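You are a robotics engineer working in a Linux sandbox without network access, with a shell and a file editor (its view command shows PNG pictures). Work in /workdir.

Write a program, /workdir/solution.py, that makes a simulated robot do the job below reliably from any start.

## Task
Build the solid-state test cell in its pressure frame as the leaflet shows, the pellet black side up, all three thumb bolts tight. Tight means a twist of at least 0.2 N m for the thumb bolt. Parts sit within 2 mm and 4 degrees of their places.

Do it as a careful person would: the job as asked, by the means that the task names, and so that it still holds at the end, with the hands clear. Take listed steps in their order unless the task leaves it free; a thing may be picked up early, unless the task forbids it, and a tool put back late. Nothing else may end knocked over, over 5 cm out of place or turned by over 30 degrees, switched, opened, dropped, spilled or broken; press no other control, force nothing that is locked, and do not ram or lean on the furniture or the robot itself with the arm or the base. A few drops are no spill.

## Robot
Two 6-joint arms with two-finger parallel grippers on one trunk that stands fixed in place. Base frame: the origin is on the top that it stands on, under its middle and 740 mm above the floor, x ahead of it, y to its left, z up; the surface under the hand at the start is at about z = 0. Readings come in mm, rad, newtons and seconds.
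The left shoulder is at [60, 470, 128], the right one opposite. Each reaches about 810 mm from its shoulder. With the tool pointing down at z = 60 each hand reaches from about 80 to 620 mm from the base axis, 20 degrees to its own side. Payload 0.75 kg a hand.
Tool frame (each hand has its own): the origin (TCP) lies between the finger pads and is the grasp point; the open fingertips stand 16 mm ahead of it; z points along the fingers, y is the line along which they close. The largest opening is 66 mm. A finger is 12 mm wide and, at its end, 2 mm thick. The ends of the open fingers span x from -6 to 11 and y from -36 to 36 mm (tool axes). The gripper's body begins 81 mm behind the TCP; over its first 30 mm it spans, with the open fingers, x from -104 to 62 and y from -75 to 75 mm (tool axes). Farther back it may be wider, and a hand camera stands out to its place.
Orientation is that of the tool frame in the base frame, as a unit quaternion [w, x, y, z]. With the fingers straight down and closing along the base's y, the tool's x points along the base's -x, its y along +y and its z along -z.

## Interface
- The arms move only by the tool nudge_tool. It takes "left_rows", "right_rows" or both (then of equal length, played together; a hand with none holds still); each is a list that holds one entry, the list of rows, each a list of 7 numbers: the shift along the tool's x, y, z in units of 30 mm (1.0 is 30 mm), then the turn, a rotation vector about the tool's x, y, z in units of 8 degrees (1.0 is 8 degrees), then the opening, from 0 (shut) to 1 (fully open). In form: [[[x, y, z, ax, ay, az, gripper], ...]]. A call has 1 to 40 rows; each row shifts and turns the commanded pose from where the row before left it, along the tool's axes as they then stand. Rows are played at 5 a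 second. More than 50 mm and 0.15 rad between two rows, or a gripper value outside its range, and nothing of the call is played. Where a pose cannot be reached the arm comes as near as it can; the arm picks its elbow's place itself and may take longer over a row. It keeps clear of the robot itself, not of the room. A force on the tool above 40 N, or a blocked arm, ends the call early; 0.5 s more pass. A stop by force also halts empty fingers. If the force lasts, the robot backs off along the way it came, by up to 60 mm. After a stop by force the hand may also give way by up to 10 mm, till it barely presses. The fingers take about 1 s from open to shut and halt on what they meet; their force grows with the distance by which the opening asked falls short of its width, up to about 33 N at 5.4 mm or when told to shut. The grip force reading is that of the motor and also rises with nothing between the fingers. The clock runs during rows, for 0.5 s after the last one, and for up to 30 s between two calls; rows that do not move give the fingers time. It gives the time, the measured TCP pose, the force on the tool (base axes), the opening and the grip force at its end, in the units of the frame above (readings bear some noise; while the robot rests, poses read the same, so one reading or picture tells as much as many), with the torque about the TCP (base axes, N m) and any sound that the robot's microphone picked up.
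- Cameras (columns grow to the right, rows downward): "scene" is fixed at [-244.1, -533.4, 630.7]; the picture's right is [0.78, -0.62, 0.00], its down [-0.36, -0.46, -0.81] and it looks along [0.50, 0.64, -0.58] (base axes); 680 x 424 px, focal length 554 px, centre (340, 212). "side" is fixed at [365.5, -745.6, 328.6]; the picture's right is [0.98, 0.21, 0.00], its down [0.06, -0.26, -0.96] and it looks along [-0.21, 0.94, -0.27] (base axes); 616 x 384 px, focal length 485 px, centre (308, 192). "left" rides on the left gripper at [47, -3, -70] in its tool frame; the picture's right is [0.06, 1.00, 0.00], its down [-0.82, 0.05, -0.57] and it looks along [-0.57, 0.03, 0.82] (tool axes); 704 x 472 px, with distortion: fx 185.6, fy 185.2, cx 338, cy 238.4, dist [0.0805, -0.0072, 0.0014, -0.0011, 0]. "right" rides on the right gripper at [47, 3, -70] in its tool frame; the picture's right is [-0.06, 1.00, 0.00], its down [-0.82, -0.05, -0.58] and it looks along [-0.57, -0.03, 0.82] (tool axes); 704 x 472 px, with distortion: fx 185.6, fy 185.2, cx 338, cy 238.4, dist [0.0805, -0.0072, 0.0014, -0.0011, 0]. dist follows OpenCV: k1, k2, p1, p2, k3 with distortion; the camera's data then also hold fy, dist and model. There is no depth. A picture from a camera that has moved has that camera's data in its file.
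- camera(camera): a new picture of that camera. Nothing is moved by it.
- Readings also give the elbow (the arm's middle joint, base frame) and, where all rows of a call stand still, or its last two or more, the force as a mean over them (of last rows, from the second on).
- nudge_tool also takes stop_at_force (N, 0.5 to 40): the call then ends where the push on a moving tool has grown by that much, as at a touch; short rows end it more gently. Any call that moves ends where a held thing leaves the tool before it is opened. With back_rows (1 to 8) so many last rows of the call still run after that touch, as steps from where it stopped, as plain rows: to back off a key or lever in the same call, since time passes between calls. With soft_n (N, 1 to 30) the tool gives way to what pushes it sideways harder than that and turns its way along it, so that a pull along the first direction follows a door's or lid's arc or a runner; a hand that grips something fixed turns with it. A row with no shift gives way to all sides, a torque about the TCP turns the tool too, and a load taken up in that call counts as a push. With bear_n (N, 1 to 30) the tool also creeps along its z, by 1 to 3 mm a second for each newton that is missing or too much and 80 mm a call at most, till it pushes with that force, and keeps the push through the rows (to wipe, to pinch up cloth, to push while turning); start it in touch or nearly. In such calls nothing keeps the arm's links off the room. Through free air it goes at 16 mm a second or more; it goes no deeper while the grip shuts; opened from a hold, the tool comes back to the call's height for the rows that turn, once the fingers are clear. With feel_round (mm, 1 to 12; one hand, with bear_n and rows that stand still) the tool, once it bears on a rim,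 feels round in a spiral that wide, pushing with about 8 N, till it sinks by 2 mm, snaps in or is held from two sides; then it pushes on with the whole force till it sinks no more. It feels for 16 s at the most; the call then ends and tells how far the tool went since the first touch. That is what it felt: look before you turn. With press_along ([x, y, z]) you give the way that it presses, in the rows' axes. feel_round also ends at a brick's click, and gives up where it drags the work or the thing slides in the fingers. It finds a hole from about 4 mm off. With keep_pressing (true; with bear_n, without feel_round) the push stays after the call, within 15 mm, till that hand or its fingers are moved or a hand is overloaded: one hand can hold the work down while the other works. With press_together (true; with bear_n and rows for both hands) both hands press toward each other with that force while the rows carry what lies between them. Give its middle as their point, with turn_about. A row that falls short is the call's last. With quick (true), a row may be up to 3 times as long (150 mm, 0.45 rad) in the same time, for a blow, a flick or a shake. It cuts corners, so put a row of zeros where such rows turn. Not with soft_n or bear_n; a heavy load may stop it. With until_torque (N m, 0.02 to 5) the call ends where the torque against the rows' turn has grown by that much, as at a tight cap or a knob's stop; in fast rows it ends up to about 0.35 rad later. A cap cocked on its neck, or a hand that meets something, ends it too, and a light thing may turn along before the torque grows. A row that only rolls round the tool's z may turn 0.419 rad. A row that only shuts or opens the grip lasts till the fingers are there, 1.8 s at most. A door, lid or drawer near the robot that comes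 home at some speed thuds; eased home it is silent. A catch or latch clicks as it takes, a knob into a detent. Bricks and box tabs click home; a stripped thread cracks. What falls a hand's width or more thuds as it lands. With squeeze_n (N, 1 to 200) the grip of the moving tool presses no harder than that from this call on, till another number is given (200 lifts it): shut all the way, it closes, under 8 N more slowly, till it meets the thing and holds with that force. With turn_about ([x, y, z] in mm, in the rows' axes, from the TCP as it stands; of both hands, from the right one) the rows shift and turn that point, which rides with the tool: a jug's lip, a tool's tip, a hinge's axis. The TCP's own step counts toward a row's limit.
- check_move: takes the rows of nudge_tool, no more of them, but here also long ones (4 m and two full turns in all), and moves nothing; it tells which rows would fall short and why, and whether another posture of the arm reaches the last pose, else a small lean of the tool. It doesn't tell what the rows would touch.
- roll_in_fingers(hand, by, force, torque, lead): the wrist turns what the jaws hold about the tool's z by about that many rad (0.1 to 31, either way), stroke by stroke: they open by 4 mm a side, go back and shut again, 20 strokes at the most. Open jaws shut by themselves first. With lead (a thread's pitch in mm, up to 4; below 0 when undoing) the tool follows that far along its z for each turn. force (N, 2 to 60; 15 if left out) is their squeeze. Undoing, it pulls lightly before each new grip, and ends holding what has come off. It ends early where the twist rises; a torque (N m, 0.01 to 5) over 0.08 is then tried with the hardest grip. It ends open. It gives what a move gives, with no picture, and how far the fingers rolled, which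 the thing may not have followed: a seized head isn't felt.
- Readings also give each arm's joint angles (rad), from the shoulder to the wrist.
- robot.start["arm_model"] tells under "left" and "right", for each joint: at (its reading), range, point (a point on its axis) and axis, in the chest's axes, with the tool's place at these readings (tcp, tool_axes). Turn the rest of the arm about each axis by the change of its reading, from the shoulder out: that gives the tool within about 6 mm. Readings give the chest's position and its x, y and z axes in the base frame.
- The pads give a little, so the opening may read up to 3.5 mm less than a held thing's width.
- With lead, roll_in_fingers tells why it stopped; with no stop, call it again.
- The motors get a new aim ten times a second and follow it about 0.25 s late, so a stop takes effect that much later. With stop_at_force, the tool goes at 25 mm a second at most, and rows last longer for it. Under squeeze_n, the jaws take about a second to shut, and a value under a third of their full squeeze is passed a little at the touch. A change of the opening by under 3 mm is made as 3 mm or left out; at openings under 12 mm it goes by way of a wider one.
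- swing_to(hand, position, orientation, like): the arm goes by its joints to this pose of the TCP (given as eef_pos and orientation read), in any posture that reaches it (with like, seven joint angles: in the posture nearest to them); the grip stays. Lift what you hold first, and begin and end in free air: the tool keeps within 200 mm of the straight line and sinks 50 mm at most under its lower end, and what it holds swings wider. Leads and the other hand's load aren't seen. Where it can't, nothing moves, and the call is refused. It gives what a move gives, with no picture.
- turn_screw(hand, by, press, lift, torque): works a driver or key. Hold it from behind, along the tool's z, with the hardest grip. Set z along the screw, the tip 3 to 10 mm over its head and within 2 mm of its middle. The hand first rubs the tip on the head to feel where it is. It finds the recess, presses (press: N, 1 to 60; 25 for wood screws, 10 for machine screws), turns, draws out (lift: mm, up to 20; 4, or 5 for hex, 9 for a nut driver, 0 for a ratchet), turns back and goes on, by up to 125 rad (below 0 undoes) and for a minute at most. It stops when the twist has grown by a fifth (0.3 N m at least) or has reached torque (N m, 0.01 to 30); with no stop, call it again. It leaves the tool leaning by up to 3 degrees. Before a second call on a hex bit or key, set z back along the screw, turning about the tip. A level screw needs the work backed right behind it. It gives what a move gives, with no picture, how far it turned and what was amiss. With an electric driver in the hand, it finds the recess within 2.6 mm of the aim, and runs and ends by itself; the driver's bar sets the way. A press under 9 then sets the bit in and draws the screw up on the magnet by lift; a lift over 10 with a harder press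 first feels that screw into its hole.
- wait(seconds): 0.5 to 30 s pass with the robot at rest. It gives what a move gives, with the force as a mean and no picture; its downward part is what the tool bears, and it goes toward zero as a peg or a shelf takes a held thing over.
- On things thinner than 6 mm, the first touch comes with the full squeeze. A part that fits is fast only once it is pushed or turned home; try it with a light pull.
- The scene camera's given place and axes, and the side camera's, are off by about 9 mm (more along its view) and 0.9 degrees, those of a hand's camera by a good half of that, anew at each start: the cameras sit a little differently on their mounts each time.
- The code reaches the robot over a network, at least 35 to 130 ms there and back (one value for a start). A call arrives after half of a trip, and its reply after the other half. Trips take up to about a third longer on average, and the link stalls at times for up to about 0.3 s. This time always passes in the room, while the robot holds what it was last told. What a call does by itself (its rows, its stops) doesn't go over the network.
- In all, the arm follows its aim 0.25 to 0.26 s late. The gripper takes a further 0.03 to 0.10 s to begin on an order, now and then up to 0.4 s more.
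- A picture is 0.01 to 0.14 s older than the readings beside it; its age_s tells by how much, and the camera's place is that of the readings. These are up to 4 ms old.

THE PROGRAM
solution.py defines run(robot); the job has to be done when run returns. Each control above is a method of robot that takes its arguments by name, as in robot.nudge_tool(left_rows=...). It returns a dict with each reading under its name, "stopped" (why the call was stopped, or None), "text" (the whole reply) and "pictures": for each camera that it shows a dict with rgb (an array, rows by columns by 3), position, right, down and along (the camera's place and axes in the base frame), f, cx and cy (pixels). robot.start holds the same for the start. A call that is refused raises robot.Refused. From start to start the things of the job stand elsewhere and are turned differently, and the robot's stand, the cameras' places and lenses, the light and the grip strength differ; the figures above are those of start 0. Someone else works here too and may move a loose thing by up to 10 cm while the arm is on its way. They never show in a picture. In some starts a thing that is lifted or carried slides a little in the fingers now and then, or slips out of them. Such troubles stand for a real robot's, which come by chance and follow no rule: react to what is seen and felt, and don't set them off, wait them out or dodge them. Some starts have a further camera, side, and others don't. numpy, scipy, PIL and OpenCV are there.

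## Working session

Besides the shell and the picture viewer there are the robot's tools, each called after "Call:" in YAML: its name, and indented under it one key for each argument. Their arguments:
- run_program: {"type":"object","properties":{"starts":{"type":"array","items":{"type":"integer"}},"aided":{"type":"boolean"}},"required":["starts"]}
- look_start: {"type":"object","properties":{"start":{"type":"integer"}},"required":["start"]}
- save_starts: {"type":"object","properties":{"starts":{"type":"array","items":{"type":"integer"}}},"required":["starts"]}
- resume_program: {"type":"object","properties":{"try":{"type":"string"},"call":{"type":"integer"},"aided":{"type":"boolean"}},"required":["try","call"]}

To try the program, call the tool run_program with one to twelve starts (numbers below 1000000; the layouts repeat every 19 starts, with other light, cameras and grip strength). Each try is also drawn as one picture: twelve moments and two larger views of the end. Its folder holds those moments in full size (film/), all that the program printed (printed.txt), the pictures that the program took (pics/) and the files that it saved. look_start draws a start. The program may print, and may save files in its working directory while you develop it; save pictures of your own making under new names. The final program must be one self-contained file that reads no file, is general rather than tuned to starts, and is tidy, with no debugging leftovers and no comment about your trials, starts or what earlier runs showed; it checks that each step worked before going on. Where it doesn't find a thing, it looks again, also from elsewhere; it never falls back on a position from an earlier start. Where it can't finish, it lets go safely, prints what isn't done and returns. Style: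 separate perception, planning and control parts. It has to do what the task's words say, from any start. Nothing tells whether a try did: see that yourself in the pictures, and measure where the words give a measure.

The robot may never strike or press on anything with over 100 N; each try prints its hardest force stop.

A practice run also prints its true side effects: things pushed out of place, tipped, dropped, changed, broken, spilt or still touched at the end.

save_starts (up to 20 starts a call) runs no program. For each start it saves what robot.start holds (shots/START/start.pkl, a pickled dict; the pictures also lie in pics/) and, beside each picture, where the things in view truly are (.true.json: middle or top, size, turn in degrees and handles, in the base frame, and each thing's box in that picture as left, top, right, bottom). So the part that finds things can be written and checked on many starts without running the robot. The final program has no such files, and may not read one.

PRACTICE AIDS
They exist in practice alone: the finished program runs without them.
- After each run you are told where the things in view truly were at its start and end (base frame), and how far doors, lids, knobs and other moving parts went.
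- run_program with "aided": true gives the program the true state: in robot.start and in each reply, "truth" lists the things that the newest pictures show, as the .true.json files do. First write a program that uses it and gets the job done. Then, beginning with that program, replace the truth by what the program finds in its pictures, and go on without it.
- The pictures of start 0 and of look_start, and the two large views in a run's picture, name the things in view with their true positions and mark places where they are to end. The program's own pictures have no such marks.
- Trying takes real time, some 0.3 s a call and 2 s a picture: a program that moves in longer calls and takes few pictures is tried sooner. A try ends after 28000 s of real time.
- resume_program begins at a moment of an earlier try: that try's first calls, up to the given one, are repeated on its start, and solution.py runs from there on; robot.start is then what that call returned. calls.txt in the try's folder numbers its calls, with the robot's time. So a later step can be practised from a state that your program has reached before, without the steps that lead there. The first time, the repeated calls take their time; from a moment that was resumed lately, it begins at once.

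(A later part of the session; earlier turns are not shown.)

```bash
cd /workdir; cat src/60_search.py src/20_kinematics.py
```

```text
# =====================================================================
# Perception: searching the table
# =====================================================================

TABLE = (np.array([-170.0, -640.0]), np.array([640.0, 640.0]))


def around(point, reach):
    return point[:2] - reach, point[:2] + reach


class Chart:
    """The edges that pictures show at one height, beside the known solids, merged into a plan view.

    An edge is a vector of twice its angle. Things are looked for on the floor: the table or a solid's top."""

    CELL = 2.0

    def __init__(self, pictures, height, region, solids=(), floor=0.0):
        self.corner, self.solids, self.floor = region[0], solids, floor
        xs, ys = (np.arange(low, high, self.CELL) for low, high in zip(*region))
        grid = np.stack(np.meshgrid(xs, ys, [height], indexing="ij"), axis=-1)[:, :, 0]
        edges, weights = np.zeros(grid.shape[:2] + (3,), np.float32), np.zeros(grid.shape[:2], np.float32)
        for picture in pictures:
            pixels, sight = picture.project(grid).astype(np.float32), picture.camera.p - grid
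            shown = picture.shows(pixels) * cv2.remap(picture.unexplained(solids, floor), pixels, None, cv2.INTER_NEAREST)
            steepness = sight[..., 2] / np.linalg.norm(sight, axis=-1)
            weight = cv2.erode((shown * (steepness > 0.45) * steepness ** 3).astype(np.float32), np.ones((3, 3), np.uint8))
            plan = cv2.remap(cv2.GaussianBlur(picture.colours, (0, 0), 0.7), pixels, None, cv2.INTER_LINEAR)
            gx, gy = (cv2.Sobel(plan, -1, *order) / (4 * plan[:, :, :1] + 320) for order in ((0, 1), (1, 0)))
            double = np.dstack([(gx * gx - gy * gy).sum(axis=2), 2 * (gx * gy).sum(axis=2)])
            strength = np.sqrt(np.linalg.norm(double, axis=2))
            edges += np.dstack([unit(double), strength > 0.05]) * (np.minimum(strength / 0.12, 1.0) * weight)[..., None]
            weights += weight
        edges /= np.maximum(weights, 0.15)[..., None]
        self.edges, self.strength = edges[:, :, :2], edges[:, :, 2]

    def places(self, curves, period, count):
        """The poses on the floor at which a flat outline, which repeats with this turn, lies best on the edges."""
        points, tangents = curves
        half = int(np.linalg.norm(points[:, :2], axis=1).max() / self.CELL) + 2
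        padded = np.pad(self.edges, ((half, half), (half, half), (0, 0)))
        yaws = np.arange(0.0, period, 1.5 / half) if period else np.zeros(1)
        best, best_yaw = np.full(self.edges.shape[:2], -1.0), np.zeros(self.edges.shape[:2])
        for yaw in yaws:
            cells = np.round((points @ rot_z(yaw).T)[:, :2] / self.CELL).astype(int) + half
            double = 2 * (np.arctan2(tangents[:, 1], tangents[:, 0]) + yaw) + np.pi
            stamp = np.zeros((2 * half + 1, 2 * half + 1, 2), np.float32)
            np.add.at(stamp, tuple(cells.T), np.c_[np.cos(double), np.sin(double)] / len(points))
            score = cv2.matchTemplate(padded, stamp, cv2.TM_CCORR)
            best_yaw[score > best], best = yaw, np.maximum(best, score)
        return self.peaks(best, best_yaw, 0.4 * half * self.CELL, count)

    def spots(self, radius, count):
        """The places on the floor where edges of any direction crowd within a radius."""
        disc = cv2.getStructuringElement(cv2.MORPH_ELLIPSE, (2 * int(radius / self.CELL) + 1,) * 2)
        crowding = cv2.filter2D(self.strength, -1, disc / disc.sum())
        return self.peaks(crowding, 0.0 * crowding, radius, count)

    def peaks(self, scores, yaws, spacing, count):
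        peaks = np.argwhere((scores == cv2.dilate(scores, np.ones((9, 9), np.uint8))) & (scores > 0.12))
        kept = []
        for cell in sorted(map(tuple, peaks), key=lambda cell: -scores[cell])[:600]:
            point = at_height(self.corner + self.CELL * np.array(cell), self.floor)
            if (len(kept) < count and all(apart(point, other.p) > spacing for other in kept)
                    and abs(floor_under(point, self.solids) - self.floor) < 0.6):
                kept.append(Pose(point, rot_z(yaws[cell])))
        return kept


def best_views(pictures, shape, pose, count, blockers=()):
    """The pictures that show most of a shape, largest."""
    def worth(picture):
        points, _ = visible_outline(picture, shape, pose, blockers)
        share = len(points) / len(shape.outline(pose.local(picture.camera.p))[0])
        sight = picture.camera.p - pose.p
        return (share > 0.4) * share ** 2 * sight[2] / (sight @ sight)

    rated = sorted(((worth(picture), i) for i, picture in enumerate(pictures)), reverse=True)
    return [pictures[i] for value, i in rated[:count] if value > 0]


def examine(pictures, shape, pose, turn=0.001, slack=4.0, blockers=()):
    """Fits a shape that rests near a pose, in several pictures at once."""
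    fits = [fit_pose(picture, shape, pose, [slack, slack, 1.0, 0.003, 0.003, turn], slack, blockers, 1 if slack > 4 else 3)
            for picture in pictures]
    if not fits:
        return Fit(pose)
    changes, supports = np.array([pose.change_to(fit.pose) for fit in fits]), np.array([fit.support for fit in fits])
    change = np.average(changes, axis=0, weights=supports ** 3 + 1e-6) * [1, 1, 0, 0, 0, 1]
    agreed = supports * np.exp(-(np.linalg.norm(changes[:, :2] - change[:2], axis=1) / 6.0) ** 2)
    return Fit(pose.varied(change), float(np.sort(agreed)[-2:].mean()), max(fit.points for fit in fits))


@lru_cache(maxsize=40)
def table_colour(picture):
    grid = np.stack(np.meshgrid(np.arange(-60.0, 420, 12), np.arange(-400.0, 400, 12), [0.0]), axis=-1).reshape(-1, 3)
    pixels = picture.project(grid)
    colours = picture.rgb[tuple(pixels[picture.shows(pixels)][:, ::-1].round().astype(int).T)] + 1.0
    if len(colours) < 20:
        return np.array([115.0, 130.0, 105.0])
    greenness = colours[:, 1] / colours[:, [0, 2]].max(axis=1) * (colours[:, 1] > 45)
    return np.median(colours[greenness >= np.median(greenness)], axis=0)


def tints(picture, points):
    """Lightness, redness and yellowness at each point, beside those of the table; and which points show."""
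    pixels = picture.project(points)
    shown = picture.shows(pixels)
    columns, rows = (pixels * shown[:, None]).round().astype(int).T
    r, g, b = np.log((picture.rgb[rows, columns] + 8.0) / (table_colour(picture) + 8.0)).T
    return np.c_[(r + g + b) / 3, r - g, (r + g) / 2 - b], shown


def tint(picture, points):
    values, shown = tints(picture, points)
    return np.median(values[shown], axis=0) if shown.any() else np.full(3, 9.0)


def clutter(pictures, cloud):
    """The points of the table's top, away from all that is known, that most pictures show brighter or in another hue."""
    grid = np.array(list(product(np.arange(0.0, 500, 12), np.arange(-480.0, 481, 12), [0.0])))
    grid = grid[KDTree(cloud[:, :2]).query(grid[:, :2])[0] > 22.0]
    votes = np.zeros(len(grid))
    for picture in pictures:
        values, shown = tints(picture, grid)
        odd = (values[:, 0] > 0.25) | (np.abs(values[:, 1:]) > [0.09, 0.16]).any(axis=1)
        votes += shown * unit(picture.camera.p - grid)[:, 2] ** 4 * np.where(odd, 1.0, -1.0)
    return grid[votes > 0]


class Look:
    """How a shape shows from above: its edge at one height, and the tint, with its spread, at some points."""

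    def __init__(self, shape, level, period, probe, usual, spread):
        self.shape, self.level, self.period = shape, level, period
        self.probe, self.usual, self.spread = probe[0], np.array(usual), np.array(spread)
        self.edge = tuple(part[np.abs(shape.edges[0][:, 2] - level) < 1.0] for part in shape.edges)

    def likeness(self, pictures, pose):
        """Of brass, the best picture counts: glare washes out its colour in some."""
        probe, spread = (self.shape.core, self.spread * [1.5, 1.1, 1.1]) if pose.fallen else (self.probe, self.spread)
        excesses = [np.abs(tint(picture, pose.apply(probe)) - self.usual) / spread - 0.6 for picture in pictures]
        likenesses = [np.exp(-np.square(np.maximum(excess, 0.0)).sum()) for excess in excesses] or [0.0]
        return float(max(likenesses) if self.shape is BRASS_PISTON else np.median(likenesses))


LOOKS = {look.shape: look for look in (
    Look(BASE, BASE_TOP, 90 * DEG, circle(30, BASE_TOP), (0.0, 0.1, -0.1), (3.0, 0.15, 0.25)),
    Look(LEAFLET, 4.0, 180 * DEG, segment((30, -190, 56), (30, 190, 56)), (0.3, 0.12, -0.04), (0.6, 0.1, 0.15)),
    Look(RACK, 27.0, 180 * DEG, segment((-70, 0, 27), (70, 0, 27)), (-0.08, -0.02, -0.29), (0.4, 0.1, 0.15)),
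    Look(TRAY, 14.0, 180 * DEG, segment((-85, 19, 14), (85, 19, 14)), (-0.03, -0.02, -0.29), (0.4, 0.1, 0.15)),
    Look(PLATE, PLATE_TOP, 120 * DEG, circle(24, PLATE_TOP), (-0.05, -0.14, -0.58), (0.5, 0.2, 0.3)),
    Look(CUP, 14.0, 0.0, circle(10, 11), (0.55, 0.1, -0.08), (0.4, 0.1, 0.15)),
    Look(CAP, 14.0, 0.0, circle(12, 14), (-0.55, 0.11, -0.11), (0.6, 0.1, 0.15)),
    Look(BODY, 38.0, 0.0, circle(13.4, 38), (0.17, 0.21, 0.22), (0.4, 0.1, 0.2)),
    Look(BRASS_PISTON, 23.5, 0.0, circle(9, 24), (-0.2, 0.3, 1.0), (1.0, 0.25, 0.6)),
    Look(JACKET, 24.0, 0.0, circle(8, 22), (-0.7, 0.02, -0.02), (0.8, 0.12, 0.18)),
    Look(STEEL_PISTON, 12.0, 0.0, circle(12, 12), (0.0, 0.09, -0.1), (1.0, 0.1, 0.16)),
    Look(RING, 3.2, 0.0, circle(9, 4), (0.0, 0.8, 0.5), (0.9, 0.28, 0.5)),
    Look(PELLET, 6.2, 0.0, circle(3, 6), (-0.65, 0.13, -0.08), (0.6, 0.15, 0.2)),
    Look(SLEEVE, 91.0, 0.0, circle(5.2, 91), (0.5, 0.12, -0.05), (0.5, 0.12, 0.18)),
    Look(BOLT, 119.0, 0.0, circle(8, 119), (0.0, 0.09, -0.1), (1.2, 0.12, 0.2)))}


def recognise(pictures, shape, pose, solids, slack=4.0):
    """Examines a shape near a pose, by its outline and its colour."""
    look = LOOKS[shape]
    blockers = [(other, place) for other, place in solids if apart(place.p, pose.p) < other.radius + 100]
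    views = best_views(pictures, shape, pose, 6 if shape is BRASS_PISTON else 3, blockers)
    fit = examine(views[:3], shape, pose, 0.05 if look.period or pose.fallen else 0.001, slack, blockers)
    fit.support *= look.likeness(views, fit.pose)
    return fit


def recognise_best(pictures, shape, poses, solids):
    rough = sorted((recognise(pictures, shape, pose, solids, 7.0) for pose in poses), key=lambda fit: -fit.support)
    return best_of(recognise(pictures, shape, fit.pose, solids) for fit in rough[:3])


def floor_under(point, solids):
    return max([place.p[2] + shape.height for shape, place in solids
                if shape.distance(place.local(point)[None, :2])[0] < 4.0], default=0.0)


def search(pictures, shape, region, solids, floor=0.0):
    """The best sighting of a shape that stands upright on the table, or on a known solid of this height."""
    look = LOOKS[shape]
    places = Chart(pictures, floor + look.level, region, solids, floor).places(look.edge, look.period, 6)
    return recognise_best(pictures, shape, places, solids)


def search_fallen(pictures, shape, region, solids, floor):
    """The best sighting of a round part that lies on its side or on its head."""
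    poses = []
    for rest in shape.rests:
        middle = rest.apply(UP * shape.height / 2)
        chart = Chart(pictures, floor + middle[2], region, solids, floor)
        if shape.height > 4 * shape.radius:
            points, tangents = shape.outline(rest.local(middle + 1000.0 * UP))
            poses += [place @ rest for place in chart.places((rest.apply(points) - middle, tangents @ rest.R.T), 360 * DEG, 6)]
        else:
            yaws = np.arange(0, 360, 20 if rest.tilt < 170 * DEG else 360) * DEG
            poses += [Pose(spot.p, rot_z(yaw)) @ rest for spot in chart.spots(shape.radius + 4, 2) for yaw in yaws]
    return recognise_best(pictures, shape, poses, solids)


def best_of(fits):
    return max(fits, key=lambda fit: fit.support, default=Fit(None))


def orient(pictures, pose, period, marks):
    """Of the turns that leave an outline the same, the one at which its marks (shape, place on it) show."""
    def worth(turned):
        places = [(shape, turned @ Pose(place)) for shape, place in marks]
        return sum(examine(best_views(pictures, *mark, 3), *mark, slack=2.5).support for mark in places)

    return max((Pose(pose.p, pose.R @ rot_z(turn)) for turn in np.arange(0.0, 2 * np.pi - 0.01, period)), key=worth)


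def search_leaflet(pictures, solids):
    """The foot of the leaflet is a long bright edge; its sides tell where along that line it stands."""
    look, fits = LOOKS[LEAFLET], []
    for foot in Chart(pictures, look.level, TABLE).places(look.edge, look.period, 20):
        foot = Pose(foot.p, foot.R @ rot_z(np.pi if foot.R[:, 0] @ foot.p < 0 else 0.0))
        if len(fits) < 9 and look.likeness(best_views(pictures, LEAFLET, foot, 3), foot) > 0.5:
            fits += [recognise(pictures, LEAFLET, foot @ Pose([0, along, 0]), solids, 25.0) for along in (0, -45, 45)]
    return best_of(fits)


def spot_base(pictures):
    """Sightings (picture, fit) of the base that agree, in pictures whose poses may be some degrees off."""
    found = []
    for picture in pictures:
        chart = Chart([picture], BASE_TOP, around(picture.camera.p, 280.0))
        for pose in chart.places(joined([BASE.edges, RECESS.edges]), 90 * DEG, 2):
            fit = fit_pose(picture, BASE, pose, [15.0] * 3 + [0.06] * 3, 8.0, tries=2)
            recess = fit_pose(picture, RECESS, fit.pose, [0.8] * 3 + [0.001] * 3)
            if fit.support > 0.75 and fit.points > 90 and recess.support > 0.6 and fit.pose.tilt < 12 * DEG:
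                found.append((picture, fit))
    groups = [[(picture, fit) for picture, fit in found if apart(fit.pose.p, other.pose.p) < 70] for _, other in found]
    group = max(groups, key=lambda group: sum(fit.support ** 4 * fit.points for _, fit in group), default=[])
    for _, fit in group:
        turn = fit.pose.yaw - group[0][1].pose.yaw
        fit.pose = Pose(fit.pose.p, fit.pose.R @ rot_z(wrap(turn, 90 * DEG) - turn))
    return group


def tool_doubt(tool, spreads):
    """Covariance of a pose, from spreads along and about the axes of a tool."""
    turn = np.kron(np.eye(2), tool.R)
    return turn @ np.diag(np.square(spreads)) @ turn.T


def see_loose(picture, thing, place, world, search, height_doubt):
    """Fits a part that rests near a place."""
    shape, slack = thing.kind.shape, max(3.0, 0.7 * search)
    doubt = [slack, slack, height_doubt, 0.001, 0.001, 0.08 if shape is PLATE or place.fallen else 0.001]
    return fit_pose(picture, shape, place, doubt, search, world.blockers(place.p, [thing]))


def pivoted(tool, pose, angle):
    """A held part's pose after it has swung between the pads."""
    pivot, turn = tool.apply(PINCH), rotation(tool.R[:, 1] * angle)
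    return Pose(pivot + turn @ (pose.p - pivot), turn @ pose.R)


def see_held(picture, hold, world):
    """Fits the part in the fingers, which may have slid or pivoted between the pads."""
    shape, expected = hold.kind.shape, picture.tool @ hold.anchor
    blockers, spin = world.blockers(expected.p, [hold.thing]), 0.02 if shape is PLATE else 0.012
    fit = fit_pose(picture, shape, expected, tool_doubt(picture.tool, [1.0, 0.8, 0.7, 0.012, 0.012, spin]), 3.0, blockers)
    if fit.support < hold.support - 0.12:
        slide = 0.4 if hold.kind.thin else 3.0
        doubt = tool_doubt(picture.tool, [slide, 1.0, slide, 0.02, 0.08, spin])
        starts = [pivoted(picture.tool, expected.shifted(-UP * sunk * slide), angle)
                  for sunk in (0.0, 2.0, 4.0) for angle in (0.0, -0.1, 0.1)]
        slid = best_of(fit_pose(picture, shape, start, doubt, 2.0 * slide, blockers) for start in starts)
        fit = slid if slid.support > fit.support + 0.1 else fit
    return fit


def shows_ring(picture, pose):
    return LOOKS[RING].likeness([picture], pose) > 0.5


def shows_pellet(picture, top):
    """The bore ends in plain black at this point. Empty, it shows its brown wall or the bright piston."""
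    sight = top - picture.camera.p
    beyond = np.clip(22.0 * np.hypot(sight[0], sight[1]) / -sight[2] - 1.5, 0.0, 4.2)
    lightness, _, yellowness = tint(picture, circle(1.0, top[2], top + beyond * unit(at_height(sight, 0.0)))[0])
    rim = circle(13.4, Kinds.body.seat + BODY.height, top)[0]
    return lightness < tint(picture, rim)[0] - 0.95 and yellowness < 0.025


def shank_contrast(picture, bolt, angles):
    """How much a held bolt's shank stands out from what lies beside it, where its end would be at these swings."""
    poses = [pivoted(picture.tool, picture.tool @ bolt, angle) for angle in angles]
    ends = picture.project(np.array([pose.apply(2.7 * unit(pose.local(picture.camera.p) * [1, 1, 0])) for pose in poses]))
    pose = picture.tool @ bolt
    tip, further, beside = picture.project(np.array([pose.p, pose.apply(15.0 * UP), pose.p + 3.0 * picture.tool.R[:, 1]]))
    along, half = unit(tip - further), np.linalg.norm(beside - tip)
    sides = np.r_[-half - 3, -half - 2, np.linspace(-0.7, 0.7, 7) * half, half + 2, half + 3]
    grid = tip + ((ends - tip) @ along)[:, None, None] * along + sides[:, None] * along[::-1] * [1, -1]
    strip = cv2.remap(picture.colours, grid.astype(np.float32), None, cv2.INTER_LINEAR)
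    left = strip[:, :2].mean(axis=1, keepdims=True)
    inside, across = strip[:, 2:-2] - left, strip[:, -2:].mean(axis=1, keepdims=True) - left
    share = np.clip((inside * across).sum(axis=2, keepdims=True) / (np.square(across).sum(axis=2, keepdims=True) + 1e-6), 0, 1)
    contrast = np.sqrt(np.square(inside - share * across).sum(axis=2).mean(axis=1))
    return np.minimum(contrast / (0.5 * strip[:, :, 0].mean(axis=1) + 40), 0.25)


def see_bolt_tip(pictures, bolt):
    """A held bolt's pose in the tool's frame, swung so that it ends where the pictures show its tip."""
    angles, ramp = np.arange(-11.0, 11.1, 0.25) * DEG, np.linspace(0.3, 1.0, 12)
    contrast = np.mean([shank_contrast(picture, bolt, angles) for picture in pictures], axis=0)
    drop = np.correlate(contrast, np.r_[ramp, 0.0, -ramp[::-1]], "valid") / ramp.sum()
    angles = angles[len(ramp):-len(ramp)]
    best = np.argmax(drop * np.exp(-(angles / (10 * DEG)) ** 2))
    return pivoted(Pose(CENTRE), bolt, angles[best]) if drop[best] > 0.06 else bolt


def in_front(picture, world, point, hold, without):
    """What may hide things near a point, the held part included."""
    if hold is None:
        return world.blockers(point, without)
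    return world.blockers(point, without + [hold.thing]) + [(hold.kind.shape, picture.tool @ hold.pose)]


def see_base(picture, world, hold=None):
    """The base as it lies in this picture, or None where it is hidden. Raises Missing where it has gone."""
    blockers = in_front(picture, world, world.base.p, hold, [BASE])
    doubt = reading_doubt(picture, world.base.p, 1.5, 0.003) + np.diag(np.square([0, 0, 0, 0, 0, 0.01]))
    fit = fit_pose(picture, BASE, world.base, doubt, 4.0, blockers)
    if fit.points > 30 and fit.support < 0.6:
        fit = fit_pose(picture, BASE, world.base, doubt + np.diag(np.square([8, 8, 0, 0, 0, 0.08])), 15.0, blockers)
    if fit.points > 60 and fit.support < 0.4:
        raise Missing(BASE)
    return fit.pose if fit.points > 30 and fit.support > 0.6 else None


@lru_cache
def joint_shape(first, second=None):
    return first.shape if second is None else first.shape.under(second.shape, second.seat - first.seat)


def see_fitted(picture, things, expected, world, hold, slack):
    """Fits a part that sits in the frame, or two that sit in one another."""
    shape = joint_shape(*(thing.kind for thing in things))
    doubt = [slack, slack, 0.3 * slack, 0.003 * slack, 0.003 * slack, 0.015 if shape is PLATE else 0.001]
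    return fit_pose(picture, shape, expected, doubt, 1.0 + slack, in_front(picture, world, expected.p, hold, things))


# =====================================================================
# Arm model
# =====================================================================

JOINTS = [0, 1, 3, 4, 5, 6]                 # the moving entries of the seven joint readings
TICK = 2 * np.pi / 4096                     # one encoder step
TURN_INWARD, TURN_OUTWARD = 76.0 * DEG, 64.0 * DEG   # beyond these the arm meets its own base


class Kinematics:
    """Closed-form model of one arm. Angles turn about z, y, y, z, y, z from the shoulder out."""

    def __init__(self, model, chest):
        at, axes, points = (np.array(model[key])[JOINTS] for key in ("at", "axis", "point"))
        self.signs, frame, frames = np.ones(6), np.eye(3), []
        for i, turn in enumerate((rot_z, rot_y, rot_y, rot_z, rot_y, rot_z)):
            self.signs[i] = np.sign(axes[i] @ frame[:, 2 if turn is rot_z else 1])
            frame = frame @ turn(self.signs[i] * at[i])
            frames.append(frame)
        self.shoulder = points[1] + chest
        self.upper = frames[1].T @ (points[2] - points[1]) * [1, 0, 1]
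        self.fore = np.linalg.norm(points[4] - points[2])
        self.hand = np.linalg.norm(np.array(model["tcp"]) - points[4])
        limits = np.sort(np.array(model["range"])[JOINTS] * self.signs[:, None], axis=1)
        limits[0] = (-TURN_INWARD, TURN_OUTWARD) if self.shoulder[1] > 0 else (-TURN_OUTWARD, TURN_INWARD)
        self.low, self.high = limits.T
        self.kink = np.arctan2(self.upper[0], self.upper[2])
        self.low[2] = self.kink + 0.14          # short of the stretched elbow

    def chain(self, a):
        """Elbow, wrist centre, the six joint axes and the tool's pose."""
        plane = rot_z(a[0])
        fore = plane @ rot_y(a[1] + a[2])
        rolled = fore @ rot_z(a[3])
        tool = rolled @ rot_y(a[4]) @ rot_z(a[5])
        elbow = self.shoulder + plane @ rot_y(a[1]) @ self.upper
        wrist = elbow + self.fore * fore[:, 2]
        axes = np.array([UP, plane[:, 1], plane[:, 1], fore[:, 2], rolled[:, 1], tool[:, 2]])
        return elbow, wrist, axes, Pose(wrist + self.hand * tool[:, 2], tool)

    def forward(self, a):
        return self.chain(a)[3]

    def jacobian(self, a, point):
        """Shift of a point carried by the tool, and the tool's turn, for each joint."""
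        elbow, wrist, axes, _ = self.chain(a)
        pivots = np.array([self.shoulder, self.shoulder, elbow, wrist, wrist, wrist])
        return np.vstack([np.cross(axes, point - pivots).T, axes.T])

    def weight_torque(self, a):
        """Torque of the arm's own weight about each joint, in N m."""
        elbow, wrist, axes, tool = self.chain(a)
        masses = ((1, 0.8, 0.3 * self.shoulder + 0.7 * elbow), (2, 0.75, 0.4 * elbow + 0.6 * wrist),
                  (5, 0.75, tool.apply([-8.0, 0.0, -115.0])))
        pivots = np.array([self.shoulder, self.shoulder, elbow, wrist, wrist, wrist])
        torque = np.zeros(6)
        for link, mass, centre in masses:
            arm = centre - pivots[:link + 1]
            torque[:link + 1] += 9.81e-3 * mass * (axes[:link + 1, 1] * arm[:, 0] - axes[:link + 1, 0] * arm[:, 1])
        return torque

    def inverse(self, pose):
        """Joint angles with the elbow up; with the elbow stretched where the arm is too short."""
        x, y, z = pose.p - self.hand * pose.R[:, 2] - self.shoulder
        reach, upper = np.sqrt(x * x + y * y + z * z), np.hypot(self.upper[0], self.upper[2])
        bend = np.arccos(np.clip((reach ** 2 - upper ** 2 - self.fore ** 2) / (2 * upper * self.fore), -1.0, 1.0))
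        rise = np.arctan2(self.fore * np.sin(bend), upper + self.fore * np.cos(bend))
        a0, a1, a2 = np.arctan2(y, x), np.arctan2(np.hypot(x, y), z) - rise - self.kink, bend + self.kink
        M = rot_y(a1 + a2).T @ rot_z(a0).T @ pose.R
        return np.array([a0, a1, a2, np.arctan2(M[1, 2], M[0, 2]), np.arccos(np.clip(M[2, 2], -1, 1)),
                         np.arctan2(M[2, 1], -M[2, 0])])

    def allows(self, a, margin=0.0):
        """Within the joint ranges and clear of the straight wrist."""
        slack = margin + np.array([0.0, 0.03, 0.03, 0.05, 0.05, 0.05])
        return a[4] > 0.3 and bool(np.all(a >= self.low + slack) and np.all(a <= self.high - slack))
```

```bash
cd /workdir; cat dev/ed.py; cat dev/trace.py; cat dev/plancheck.py; cat dev/fallplan.py; cat dev/replay.py | head -80
```

```text
def edit(f,*pairs):
    f+='' if f.endswith('.py') else '.py'
    s=open('/workdir/src/'+f).read()
    for a,b in pairs:
        assert s.count(a)==1,(f,a,s.count(a)); s=s.replace(a,b)
    open('/workdir/src/'+f,'w').write(s)


import pickle,sys,traceback
LOG,MOVES=[],[]; NOTES=open('notes.txt','w'); JOB=[]
def fmt(x): return np.round(x,2).tolist() if isinstance(x,(np.ndarray,float)) else x
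def note(*a): print('%4d'%JOB[0].arms[0].link.readings['time_s'],*map(fmt,a),flush=True,file=NOTES)
def hook(owner,name,after=None,before=None):
    f=owner[name] if isinstance(owner,dict) else getattr(owner,name)
    def g(*a,**k):
        b=before and before(*a,**k); r=f(*a,**k)
        if after: after(r,b,*a,**k)
        return r
    owner.__setitem__(name,g) if isinstance(owner,dict) else setattr(owner,name,g)
def logged_look(p,_,arm):
    w=JOB[0].world; fr=sys._getframe(2); tag=fr.f_code.co_name+'<'+fr.f_back.f_code.co_name
    LOG.append(dict(n=len(LOG)+1,tag=tag,side=arm.side,angles=p.angles,tool=(p.tool.p,p.tool.R),mount=(p.mount.p,p.mount.R),opening=p.opening,lens=(p.focal,p.centre,p.distortion),
        base=w.base and (w.base.p,w.base.R),things=[(t.kind.name,t.pose.p,t.pose.R,t.fitted is not None) for t in w.things],fixtures=[(v.p,v.R) for v in w.fixtures.values()],
        hold=arm.hold and (arm.hold.kind.name,arm.hold.pose.p,arm.hold.pose.R),t=arm.link.readings['time_s'],step=JOB[0].to_fit[0][0].name if JOB[0].to_fit else 'tighten'))
G=globals(); N=lambda:'#%d'%len(LOG)
hook(Arm,'look',logged_look)
for n in('swing','play'): hook(Arm,n,lambda r,b,arm,aim,n=n,**k:MOVES.append((n,arm.side,b[0],arm.aimed,b[1],arm.angles,arm.link.readings['time_s'],arm.hold and arm.hold.kind.name,arm.bias.copy(),arm.reading('moment'),arm.reading('force'),arm.calibration.values.copy())),lambda arm,*a,**k:(arm.aimed,arm.angles))
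hook(Arm,'check',None,lambda arm,r:r['stopped'] and note('STOP',r['stopped'][:170]))
hook(Link,'call',lambda r,b,link,name,**k:[note('SOUND',l) for l in r['text'].split('\n') if 'sound' in l.lower() or 'hear' in l.lower()])
hook(Scout,'take_stock',lambda r,b,s:note('stock',len(s.world.things),len(s.world.fixtures),[len(a.calibration.base_sightings) for a in s.arms]))
hook(Scout,'survey',lambda r,b,s:note('survey',s.world.base.p,s.world.base.yaw/DEG,[len(a.calibration.base_sightings) for a in s.arms],[fmt(a.calibration.values[:6]/DEG) for a in s.arms]))
hook(Scout,'find',lambda r,b,s,t,near:note('found',t.kind.name,t.pose.p,'tilt',t.pose.tilt/DEG,'yaw',t.pose.yaw/DEG,'middle',t.pose.apply(UP*t.kind.shape.height/2),'near',near))
hook(G,'search_fallen',lambda r,b,p,shape,*a,**k:r.pose and note('  fallen',a[2],r.support,r.pose.apply(UP*shape.height/2),r.pose.tilt/DEG,r.pose.yaw/DEG))
hook(Fitter,'rake',lambda r,b,f,k:note('raked',k.part.pose.p),lambda f,k:note('RAKE',k.part.kind.name,k.start,k.grip.kind.tips,k.slant/DEG,k.yaw/DEG,k.pull))
hook(Fitter,'set_down',None,lambda f,a,pl,*x:note('SET DOWN',pl.p,pl.tilt/DEG))
hook(G,'search',lambda r,b,p,shape,*a,**k:r.pose and note('  search',round(shape.radius),shape.height,r.support,r.pose and r.pose.p))
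hook(G,'see_loose',lambda r,b,p,t,pl,w,s,hd:note('  loose',N(),r.pose.p-pl.p,r.support,r.points,tint(p,r.pose.apply(LOOKS[t.kind.shape].probe)) if s>5 else ''))
hook(G,'see_held',lambda r,b,p,h,w:note('  held',N(),p.tool.R.T@(p.tool@h.pose).change_to(r.pose)[:3],p.tool.R.T@(p.tool@h.pose).change_to(r.pose)[3:]/DEG,r.support,r.points,'z',r.pose.p[2]))
hook(G,'see_base',lambda r,b,p,w,*a:note('  base',N(),r and np.r_[w.base.change_to(r.pose if hasattr(r,'pose') else r)[:3],wrap(r.yaw-w.base.yaw)/DEG]))
hook(G,'see_fitted',lambda r,b,p,t,ex,w,*a,**k:note('  fitted',t[0].kind.name,w.base.local(r.pose.p),r.pose.tilt/DEG,r.support,r.points))
hook(Fitter,'take',lambda r,b,f,t:note('  hold',t.arm.hold.pose.p,t.arm.opening,t.arm.reading('finger_force')),lambda f,t:note('TAKE',t.thing.kind.name,t.arm.side,round(t.lean/DEG),t.thing.pose.p,round(t.thing.pose.tilt/DEG)))
def fed(r,b,f,arm,tool,depth):
    pt=arm.hold.pose.p; D=[np.r_[arm.calibration.tool(m[5]).apply(pt)-tool.apply(pt),m[10][2]] for m in MOVES[b:] if m[0]=='swing']
    note('  feed',round(depth,1),len(D),'end %.1f(%.1f,%.1f)%.0fN |'%(D[-1][2],D[-1][0],D[-1][1],D[-1][3]),' '.join('%.1f(%.1f,%.1f)%.0f'%(d[2],d[0],d[1],d[3]) for d in D))
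hook(Arm,'feel_floor',lambda r,b,arm,*a:note('  floor',r,arm.reading('force')[2]))
hook(Fitter,'feed',fed,lambda *a:len(MOVES))
hook(G,'see_bolt_tip',lambda r,b,ps,bolt:note('  tip',N(),r.p-bolt.p))
hook(Fitter,'drop_in',lambda r,b,f,arm:note('  drop_in',r,arm.opening))
hook(Fitter,'check_seat',lambda r,b,f,t,*a:note('SEAT',t.kind.name,r))
hook(G,'search_leaflet',lambda r,b,*a:note('  leaflet',r.support,r.pose and np.r_[r.pose.p[:2],r.pose.yaw/DEG]))
hook(Turner,'tighten',None,lambda t:note('TIGHTEN',t.arm.side,t.strokes.lean/DEG,(t.strokes.first-t.strokes.last)/DEG))
hook(Turner,'watch',lambda r,b,t:note('  bolt',N(),r))
hook(Arm,'turn',lambda r,b,arm,way,tq:note('  turn',r,round(wrap(arm.tool.yaw-way[-1].yaw)/DEG),arm.reading('moment'),arm.miss(way[-1],HUB),arm.opening))
hook(Turner,'torque_up',lambda r,b,t:note('  torque',r,' '.join('%.1f:%.2f'%(wrap(yaw_and_lean(t.arm.calibration.tool(m[5]))[0]-t.strokes.first)/DEG,m[9][2]) for m in MOVES[b:] if m[0]=='swing')),lambda t:len(MOVES))
hook(Job,'recover',None,lambda j,t:note('RECOVER',t))
hook(Job,'give_up',None,lambda j,t:note('GIVE UP',t))
hook(Job,'__init__',lambda r,b,j,robot:JOB.append(j))
def print(*a,_p=print,**k):
    if 'file' in k or not str(a[0]).startswith(('fitted','tight')): _p(*a,**k)
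_run=run
def run(robot):
    try: _run(robot); note('END')
    finally: pickle.dump((LOG,MOVES),open('log.pkl','wb'))
exec(open('/workdir/dev/load.py').read()); exec(open('/workdir/dev/truth.py').read()); import time
NAMES={'white insulator cup':Kinds.cup,'steel piston':Kinds.steel_piston,'cell body':Kinds.body,'steel jacket':Kinds.jacket,'brass piston':Kinds.brass_piston,'black insulator cap':Kinds.cap,'pressure plate':Kinds.plate}
def seeded(s):
    class R: start=pickle.load(open(f'/workdir/shots/{s}/start.pkl','rb'))
    j=Job(R); w=j.world; T=truth(s); T2=truth((s+19)%38)
    for n in T2:
        if len(T.get(n,[]))<len(T2[n]): T[n]=T2[n]
    t=T['pressure frame base'][0]; w.move_base(Pose(t['centre'],rot_z(t['yaw']*DEG)))
    for n,k in NAMES.items():
        t=T[n][0]; Rz=rot_z(t['yaw']*DEG); w.things.append(Thing(k,Pose(at_height(t['centre']+(Rz@[0,-11.25,0] if k is Kinds.plate else np.zeros(3)),0),Rz)))
    ry=rot_z(T['spacer sleeve'][0]['yaw']*DEG); ty=rot_z(T['cell pellet'][0]['yaw']*DEG)
    w.fixtures[RACK]=Pose(at_height(np.mean([t['centre'] for t in T['spacer sleeve']],0)+ry@[0,25,0],0),ry); w.fixtures[TRAY]=Pose(at_height(T['cell pellet'][0]['centre']+ty@[21.5,0,0],0),ty)
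    for h,c in CONTENTS.items(): w.things+=[Thing(k,w.fixtures[h]@Pose(p),h) for k,p in c]
    try: l=pickle.load(open('/workdir/tmp/leaflets.pkl','rb'))[s%19]; w.fixtures[LEAFLET]=Pose(*l)
    except Exception: pass
    return j
if __name__=='__main__':
  for s in map(int,sys.argv[1:]):
    j=seeded(s); w=j.world; j.put_far_places_first(); out=[]; t0=time.time()
    class F:
        def take(self,g):
            self.g=g; a=g.arm; t=gripping(g.kind,g.thing.pose,g.yaw,g.lean).shifted(UP*lift_off(g.kind))
            if a.planner.route(a.planner.parking,t,OPEN) is None: out.append('NOWAY')
        def set_down(self,arm,place,*a): self.g.thing.pose=place; out.append('F%s%d>'%(arm.side[0],round(self.g.lean/DEG)))
        def insert(self,t,spot): g=t.grip; g.thing.fitted=Pose(at_height(spot,g.kind.seat)); w.move_base(w.base); out.append('%s:%s%d'%(g.kind.name.split()[-1][:4],g.arm.side[0],round(g.lean/DEG)))
        def rake(self,r): self.take(r.grip); r.part.pose=r.part.pose.shifted(-r.pull*heading(r.yaw)); out.append('RAKE%s(%d,%d,%d,yaw%d)'%(r.grip.arm.side[0],r.grip.kind.tips,round(r.slant/DEG),r.pull,r.yaw/DEG))
    j.fitter=F()
    for k,p in j.to_fit:
        try: j.fit(k,p) or j.fit(k,p) or j.fit(k,p)
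        except Trouble as e:
            out.append(k.name.upper()+':NONE'); th=[t for t in w.things if t.kind is k and t.fitted is None][0]; th.fitted=Pose(at_height(p,k.seat)); w.move_base(w.base)
    for b in w.fitted(BOLT):
        st=plan_strokes(j.arms,w,b); out.append('T%s%d/%d'%(st.arm.side[0],round(st.lean/DEG),round((st.first-st.last)/DEG)) if st else 'T:NONE')
    print(s,'L' if LEAFLET in w.fixtures else '-',' '.join(out),'%.0fs'%(time.time()-t0),flush=True)
# plans for parts fallen near their own place: fallplan.py KIND LAYOUTS...
__n=__name__; __name__='x'; exec(open('/workdir/dev/plancheck.py').read())
kn=sys.argv[1]; k=getattr(Kinds,kn); rng=np.random.default_rng(1)
for s in map(int,sys.argv[2:]):
    j=seeded(s); w=j.world; out=[]; t0=time.time()
    for kk,p in j.to_fit:
        if kk is k: break
        th=w.unfitted(kk)[0]; th.fitted=Pose(at_height(p,kk.seat)); w.move_base(w.base)
    th=w.unfitted(k)[0]; home=th.pose; place=w.base@Pose(at_height(p,k.seat))
    for rest in k.shape.rests:
        row=''
        for yaw in range(0,360,45 if rest.tilt<170*DEG else 360):
            th.pose=Pose(at_height(home.p,0)+10*heading(yaw*DEG+.3),rot_z(yaw*DEG+.3))@rest
            t=plan_next(j.arms,w,[th],place)
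            row+='-' if t is None else 'D' if t.place is place else 'L' if t.place.fallen else 'U'
        out.append('%d:%s'%(rest.tilt/DEG,row))
    print(s,home.p[:2].round(),*out,'%.0fs'%(time.time()-t0),flush=True)
# job_at(run, n): a Job with the world and calibration of a logged moment
exec(open('/workdir/dev/an45.py').read().split("if __name__")[0]); import time
def job_at(run,n=-1):
    L,M=pickle.load(open(f'/workdir/runs/{run}/log.pkl','rb')); e=L[n-1 if n>0 else n]; s=int(run.split('start')[1])
    class R: start=pickle.load(open(f'/workdir/shots/{s if s<38 else s%19}/start.pkl','rb'))
    j=Job(R); w=j.world; o=world_of(e); w.base,w.things,w.fixtures=o.base,o.things,o.fixtures
    for h,c in CONTENTS.items():
        for t in w.things:
            if any(t.kind is k and np.linalg.norm(t.pose.p-w.fixtures[h].apply(np.array(p)))<12 for k,p in c): t.holder=h
    for a in j.arms: a.calibration.values[:]=[m for m in M if m[1]==a.side][-1][11]
    return j
```

```bash
cd /workdir; cat dev/drop.py; cat dev/t1.py; cat dev/mk.sh; cat src/30_picture.py
```

```text
DROPS={}; RNG=[]; TRUTH={}
def keep_truth(r,b,link,name,**k):
    if name=='camera' and r.get('truth'):
        for t in r['truth']: TRUTH.setdefault(t['name'],{})[tuple(np.round(t['centre']))]=t
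hook(Link,'call',keep_truth)
hook(Scout,'find',lambda r,b,s,t,near:[note('   truth',n,x['centre'],x.get('size'),x.get('yaw')) for n in TRUTH if n.split()[-1]==t.kind.name.split()[-1] for x in TRUTH[n].values() if apart(x['centre'],t.pose.p)<90],lambda *a:TRUTH.clear())
_travel=Arm.travel
def travel(arm,goal):
    if not RNG: RNG.append(np.random.default_rng(int(abs(JOB[0].arms[0].calibration.values[0])*1e7)))
    if arm.hold and DROPS.get(arm.hold.kind.name,0)>0 and not arm.hold.thing.pose.fallen and arm.hold.kind.squeeze<100:
        DROPS[arm.hold.kind.name]-=1
        way=[t for leg in arm.planner.route(arm.tool,goal,arm.opening,arm.hold) for t in leg]; n=int(len(way)*RNG[0].uniform(0.0,0.6))+1
        arm.follow([way[:n]],120); note('DROP',(arm.tool@arm.hold.pose).p); arm.set_fingers(arm.opening+12); arm.slipped=True; raise Trouble('forced drop')
    _travel(arm,goal)
Arm.travel=travel

def build(j):
    w=j.world; j.scout.survey(); note('clutter',len(w.clutter),w.clutter[w.clutter[:,1]<-330][::12,:2])
    for k in (Kinds.cup,Kinds.plate):
        part=w.unfitted(k)[0]
        if not can_take(j.arms,w,part,leans_within(-20,70)):
            def step():
                if j.rake_in(part): return False
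                f=plan_fetch(j.arms,w,part,w.base@Pose(UP*k.seat)); j.fitter.take(f.grip); j.fitter.set_down(f.grip.arm,f.place,f.tool(f.place)); return True
            j.persist(step); return
    DROPS.update({'spacer sleeve':1,'brass piston':1,'thumb bolt':1,'steel piston':1})
    for k in (Kinds.sleeve,Kinds.brass_piston,Kinds.bolt):
        things=w.unfitted(k); moved=[]
        def step():
            if DROPS[k.name]:
                t=min(filter(None,[plan_transfer(j.arms,w,th,w.base@Pose(at_height(BOLT_PLACES[0],k.seat)),LEANS[:19]) for th in things]),key=lambda t:t.cost)
                j.fitter.take(t.grip); t.grip.arm.travel(t.tool(t.place.shifted(UP*(k.entry-k.seat+HOVER))))
            th=[t for t in things if t.pose.fallen]
            if not th or (k is Kinds.bolt and moved): return True
            f=plan_fetch(j.arms,w,th[0],w.base@Pose(at_height(BOLT_PLACES[0],k.seat)))
            if f is None: note('NO FETCH'); return True
            j.fitter.take(f.grip); j.fitter.set_down(f.grip.arm,f.place,f.tool(f.place)); moved.append(1); j.scout.find(th[0],th[0].pose.apply(UP*k.shape.height/2)); return False
        Job.TRIES=4
        try: j.persist(step)
        except Trouble as e: note('FAILED',e); j.free_hands()
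Job.build=build
#!/bin/sh
cd /workdir; cat src/*.py "$@" > solution.py; python3 -m py_compile solution.py


# =====================================================================
# Perception: pictures and the fitting of outlines
# =====================================================================

EDGE_COLOURS = np.array([[0.333, 0.333, 0.333], [-1.6, 1.6, 0.0], [0.6, 0.6, -1.2]], np.float32)

# Corners of the finger on the +y side, from its pad's plane, in tool axes.
FINGER_HULL = np.array([[-1.8, 0.0, 16.0], [7.3, 0.0, 16.0], [8.0, 1.3, 16.0], [-22.0, 5.5, -42.0], [22.0, 5.5, -42.0],
                        [-22.0, 30.0, -42.0], [22.0, 30.0, -42.0], [-22.0, 7.0, -66.0], [22.0, 7.0, -66.0],
                        [-22.0, 30.0, -66.0], [22.0, 30.0, -66.0]])


def camera_pose(data):
    axes = np.array([data["right"], data["down"], data["along"]], float).T
    return Pose(data["position"], Rotation.from_matrix(axes).as_matrix())


class Picture:
    """A hand camera's picture, with the best known pose of the tool and of the camera on it."""

    def __init__(self, data, angles, tool, mount, opening):
        self.rgb = data["rgb"]
        self.size = np.array(self.rgb.shape[1::-1])
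        self.focal = np.array([data["f"], data["fy"]], float)
        self.centre = np.array([data["cx"], data["cy"]], float)
        self.distortion = np.array(data["dist"], float)
        self.angles, self.tool, self.mount, self.opening = angles, tool, mount, opening
        self.masked = np.zeros(self.rgb.shape[:2], np.uint8)

    @property
    @lru_cache(maxsize=5)
    def colours(self):
        """Lightness and two colour differences, smoothed against the grain."""
        colours = cv2.transform(self.rgb.astype(np.float32), EDGE_COLOURS)
        return cv2.merge([cv2.GaussianBlur(plane, (0, 0), blur) for plane, blur in zip(cv2.split(colours), (0.5, 0.9, 0.9))])

    @property
    def camera(self):
        return self.tool @ self.mount

    def pixels(self, local):
        """Pixels of points given in the camera's axes; far outside for points out of view."""
        flat = local[..., :2] / np.maximum(local[..., 2:], 1e-3)
        x, y = flat[..., :1], flat[..., 1:]
        r2 = np.minimum(x * x + y * y, 6.0)
        k1, k2, p1, p2, _ = self.distortion
        skew = np.concatenate([2 * p1 * x * y + p2 * (r2 + 2 * x * x), p1 * (r2 + 2 * y * y) + 2 * p2 * x * y], -1)
        bent = flat * (1 + k1 * r2 + k2 * r2 * r2) + np.where(r2 < 6.0, skew, 0.0)
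        return np.clip(bent * self.focal + self.centre, -5000, 5000)

    def project(self, points):
        return self.pixels(self.camera.local(points))

    def mask_fingers(self):
        self.masked[:] = 0
        for side in (1, -1):
            corners = (FINGER_HULL + [0, self.opening / 2, 0]) * [1, side, 1]
            share = np.linspace(0, 1, 7)[:, None, None, None]
            local = self.mount.local((corners[:, None] * share + corners[None] * (1 - share)).reshape(-1, 3))
            outline = self.pixels(local[local[:, 2] > 5]).astype(np.int32)
            cv2.fillConvexPoly(self.masked, cv2.convexHull(outline), 1)
        self.masked = cv2.dilate(self.masked, np.ones((5, 5), np.uint8))

    def unexplained(self, solids, floor):
        """A mask without the known solids; of those that carry things at this height, only the outline is left out."""
        mask = 1 - self.masked
        for shape, pose in solids:
            pixels = self.project(pose.apply(shape.surface))
            pixels = pixels[np.all((pixels > -60) & (pixels < self.size + 60), axis=1)].astype(np.int32)
            if len(pixels) > 2:
                cv2.polylines(mask, [cv2.convexHull(pixels)], True, 0, 9)
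                if abs(pose.p[2] + shape.height - floor) > 0.6:
                    cv2.fillConvexPoly(mask, cv2.convexHull(pixels), 0)
        return mask

    def shows(self, pixels):
        inside = np.all((pixels > 3) & (pixels < self.size - 4), axis=-1)
        index = np.where(inside[..., None], pixels + 0.5, 0).astype(int)
        return inside & (self.masked[index[..., 1], index[..., 0]] == 0)

    def normals(self, points, tangents):
        pixels = self.project(points)
        return pixels, unit(self.project(points + 0.1 * tangents) - pixels)[..., ::-1] * [1, -1]

    def nearest_edges(self, pixels, normals, reach):
        """For each pixel, the offset along its normal to a strong edge nearby, and that edge's worth."""
        steps = np.arange(-reach - 1, reach + 1.01, 0.5)
        line = pixels[:, None] + steps[None, :, None] * normals[:, None]
        profile = sum(cv2.remap(self.colours, (line + side * normals[:, None, ::-1] * [1, -1]).astype(np.float32),
                                None, cv2.INTER_CUBIC, borderMode=cv2.BORDER_REPLICATE) for side in (-1, 0, 1)) / 3
        slope = np.linalg.norm(profile[:, 2:] - profile[:, :-2], axis=2)
        slope /= 0.5 * profile[:, :, 0].mean(axis=1, keepdims=True) + 40
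        before, here, after = slope[:, :-2], slope[:, 1:-1], slope[:, 2:]
        offsets = steps[2:-2] + np.clip(0.25 * (before - after) / np.minimum(before - 2 * here + after, -1e-9), -1, 1)
        strength = np.where((here >= before) & (here > after), here, 0.0)
        best = (np.minimum(strength, 0.3) * np.exp(-(offsets / reach) ** 2)).argmax(axis=1)
        rows = np.arange(len(best))
        return offsets[rows, best], np.clip((strength[rows, best] - 0.03) / 0.08, 0, 1)

    def best_shifts(self, pixels, normals, reach, count=1):
        """The pixel shifts at which an outline lies best on the picture's edges."""
        low = np.maximum(pixels.min(axis=0).astype(int) - reach - 6, 0)
        high = np.minimum(pixels.max(axis=0).astype(int) + reach + 7, self.size)
        window = np.s_[low[1]:high[1], low[0]:high[0]]
        soft = cv2.GaussianBlur(self.colours[window], (0, 0), 0.9)
        scale = (self.masked[window] == 0)[:, :, None] / (4 * soft[:, :, :1] + 320)
        gx, gy = cv2.Sobel(soft, -1, 1, 0) * scale, cv2.Sobel(soft, -1, 0, 1) * scale
        xx, xy, yy = (np.pad((a * b).sum(axis=2), reach + 1) for a, b in ((gx, gx), (gx, gy), (gy, gy)))
        score = np.zeros((2 * reach + 1, 2 * reach + 1), np.float32)
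        for (u, v), (nx, ny) in zip(np.round(pixels).astype(int) - low + 1, normals):
            near = np.s_[v:v + 2 * reach + 1, u:u + 2 * reach + 1]
            across = np.abs(nx * nx * xx[near] + 2 * nx * ny * xy[near] + ny * ny * yy[near])
            along = np.abs(xx[near] + yy[near] - across)
            score += np.clip(np.sqrt(across) - np.sqrt(along), -0.02, 0.07)
        rows, columns = np.nonzero(score == cv2.dilate(score, np.ones((5, 5), np.uint8)))
        order = np.argsort(-score[rows, columns])[:count]
        return np.c_[columns[order], rows[order]] - reach


class Fit:
    """A pose found in a picture. support: the share of the expected outline that lies on edges."""

    def __init__(self, pose, support=0.0, points=0, information=None):
        self.pose, self.support, self.points, self.information = pose, support, points, information


def visible_outline(picture, shape, pose, blockers=()):
    eye = picture.camera.p
    points, tangents = shape.outline(pose.local(eye))
    points, tangents = pose.apply(points), tangents @ pose.R.T
    seen = picture.shows(picture.project(points))
    for other, place in blockers:
        seen &= ~other.hides(place.local(points), place.local(eye), -1.0)
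    return points[seen], tangents[seen]


def refine_pose(picture, shape, start, expected, doubt, blockers, reaches):
    """Draws an outline onto the nearby edges. doubt: covariance of the pose about the expected one."""
    pose, prior = start, np.linalg.inv(doubt)
    for reach in reaches:
        points, tangents = visible_outline(picture, shape, pose, blockers)
        if len(points) < 8:
            return Fit(pose)
        pixels, normals = picture.normals(points, tangents)
        offsets, worth = picture.nearest_edges(pixels, normals, reach)
        edges, own = pixels + normals * offsets[:, None], pose.local(points)
        slopes = np.stack([((picture.project(points + 0.1 * axis) - pixels) * normals).sum(axis=1) / 0.1
                           for axis in np.eye(3)], axis=1)
        jacobian = np.c_[slopes, np.cross(points - pose.p, slopes)]
        for round_ in range(4):
            errors = ((picture.project(pose.apply(own)) - edges) * normals).sum(axis=1)
            weights = worth / (1 + (errors / max(0.8, 0.6 * reach * 0.7 ** round_)) ** 2) ** 2 / 0.6 ** 2
            information = jacobian.T @ (jacobian * weights[:, None])
            pull = jacobian.T @ (weights * errors) + prior @ expected.change_to(pose)
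            pose = pose.varied(-np.linalg.solve(information + prior, pull))
    agreed = float((worth * np.exp(-(errors / 0.9) ** 4)).sum())
    return Fit(pose, agreed / len(points), len(points), information)


def fit_pose(picture, shape, expected, doubt, search=0.0, blockers=(), tries=3):
    """Finds a shape within about search mm of where it is expected."""
    doubt = np.diag(np.square(doubt)) if np.ndim(doubt) == 1 else doubt
    points, tangents = visible_outline(picture, shape, expected, blockers)
    if len(points) < 8:
        return Fit(expected)
    if not search:
        return refine_pose(picture, shape, expected, expected, doubt, blockers, (3, 2, 2))
    pixels, normals = picture.normals(points, tangents)
    middle = points.mean(axis=0)
    slopes = np.array([picture.project(middle + axis) - picture.project(middle) for axis in np.eye(3)]).T
    spread = doubt[:3, :3] @ slopes.T @ np.linalg.inv(slopes @ doubt[:3, :3] @ slopes.T + 1e-3 * np.eye(2))
    reach = int(np.clip(search * np.abs(slopes).max(), 3, 60))
    shifts = list(picture.best_shifts(pixels, normals, reach, tries)) + [np.zeros(2)] * (tries > 2)
    fits = [refine_pose(picture, shape, expected.shifted(spread @ shift), expected, doubt, blockers,
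                        (6, 4, 3, 2, 2) if shape.radius > 40 else (3, 2, 2)) for shift in shifts]
    return max(fits, key=lambda fit: fit.support * min(1.0, fit.points / (0.7 * len(points))))
```

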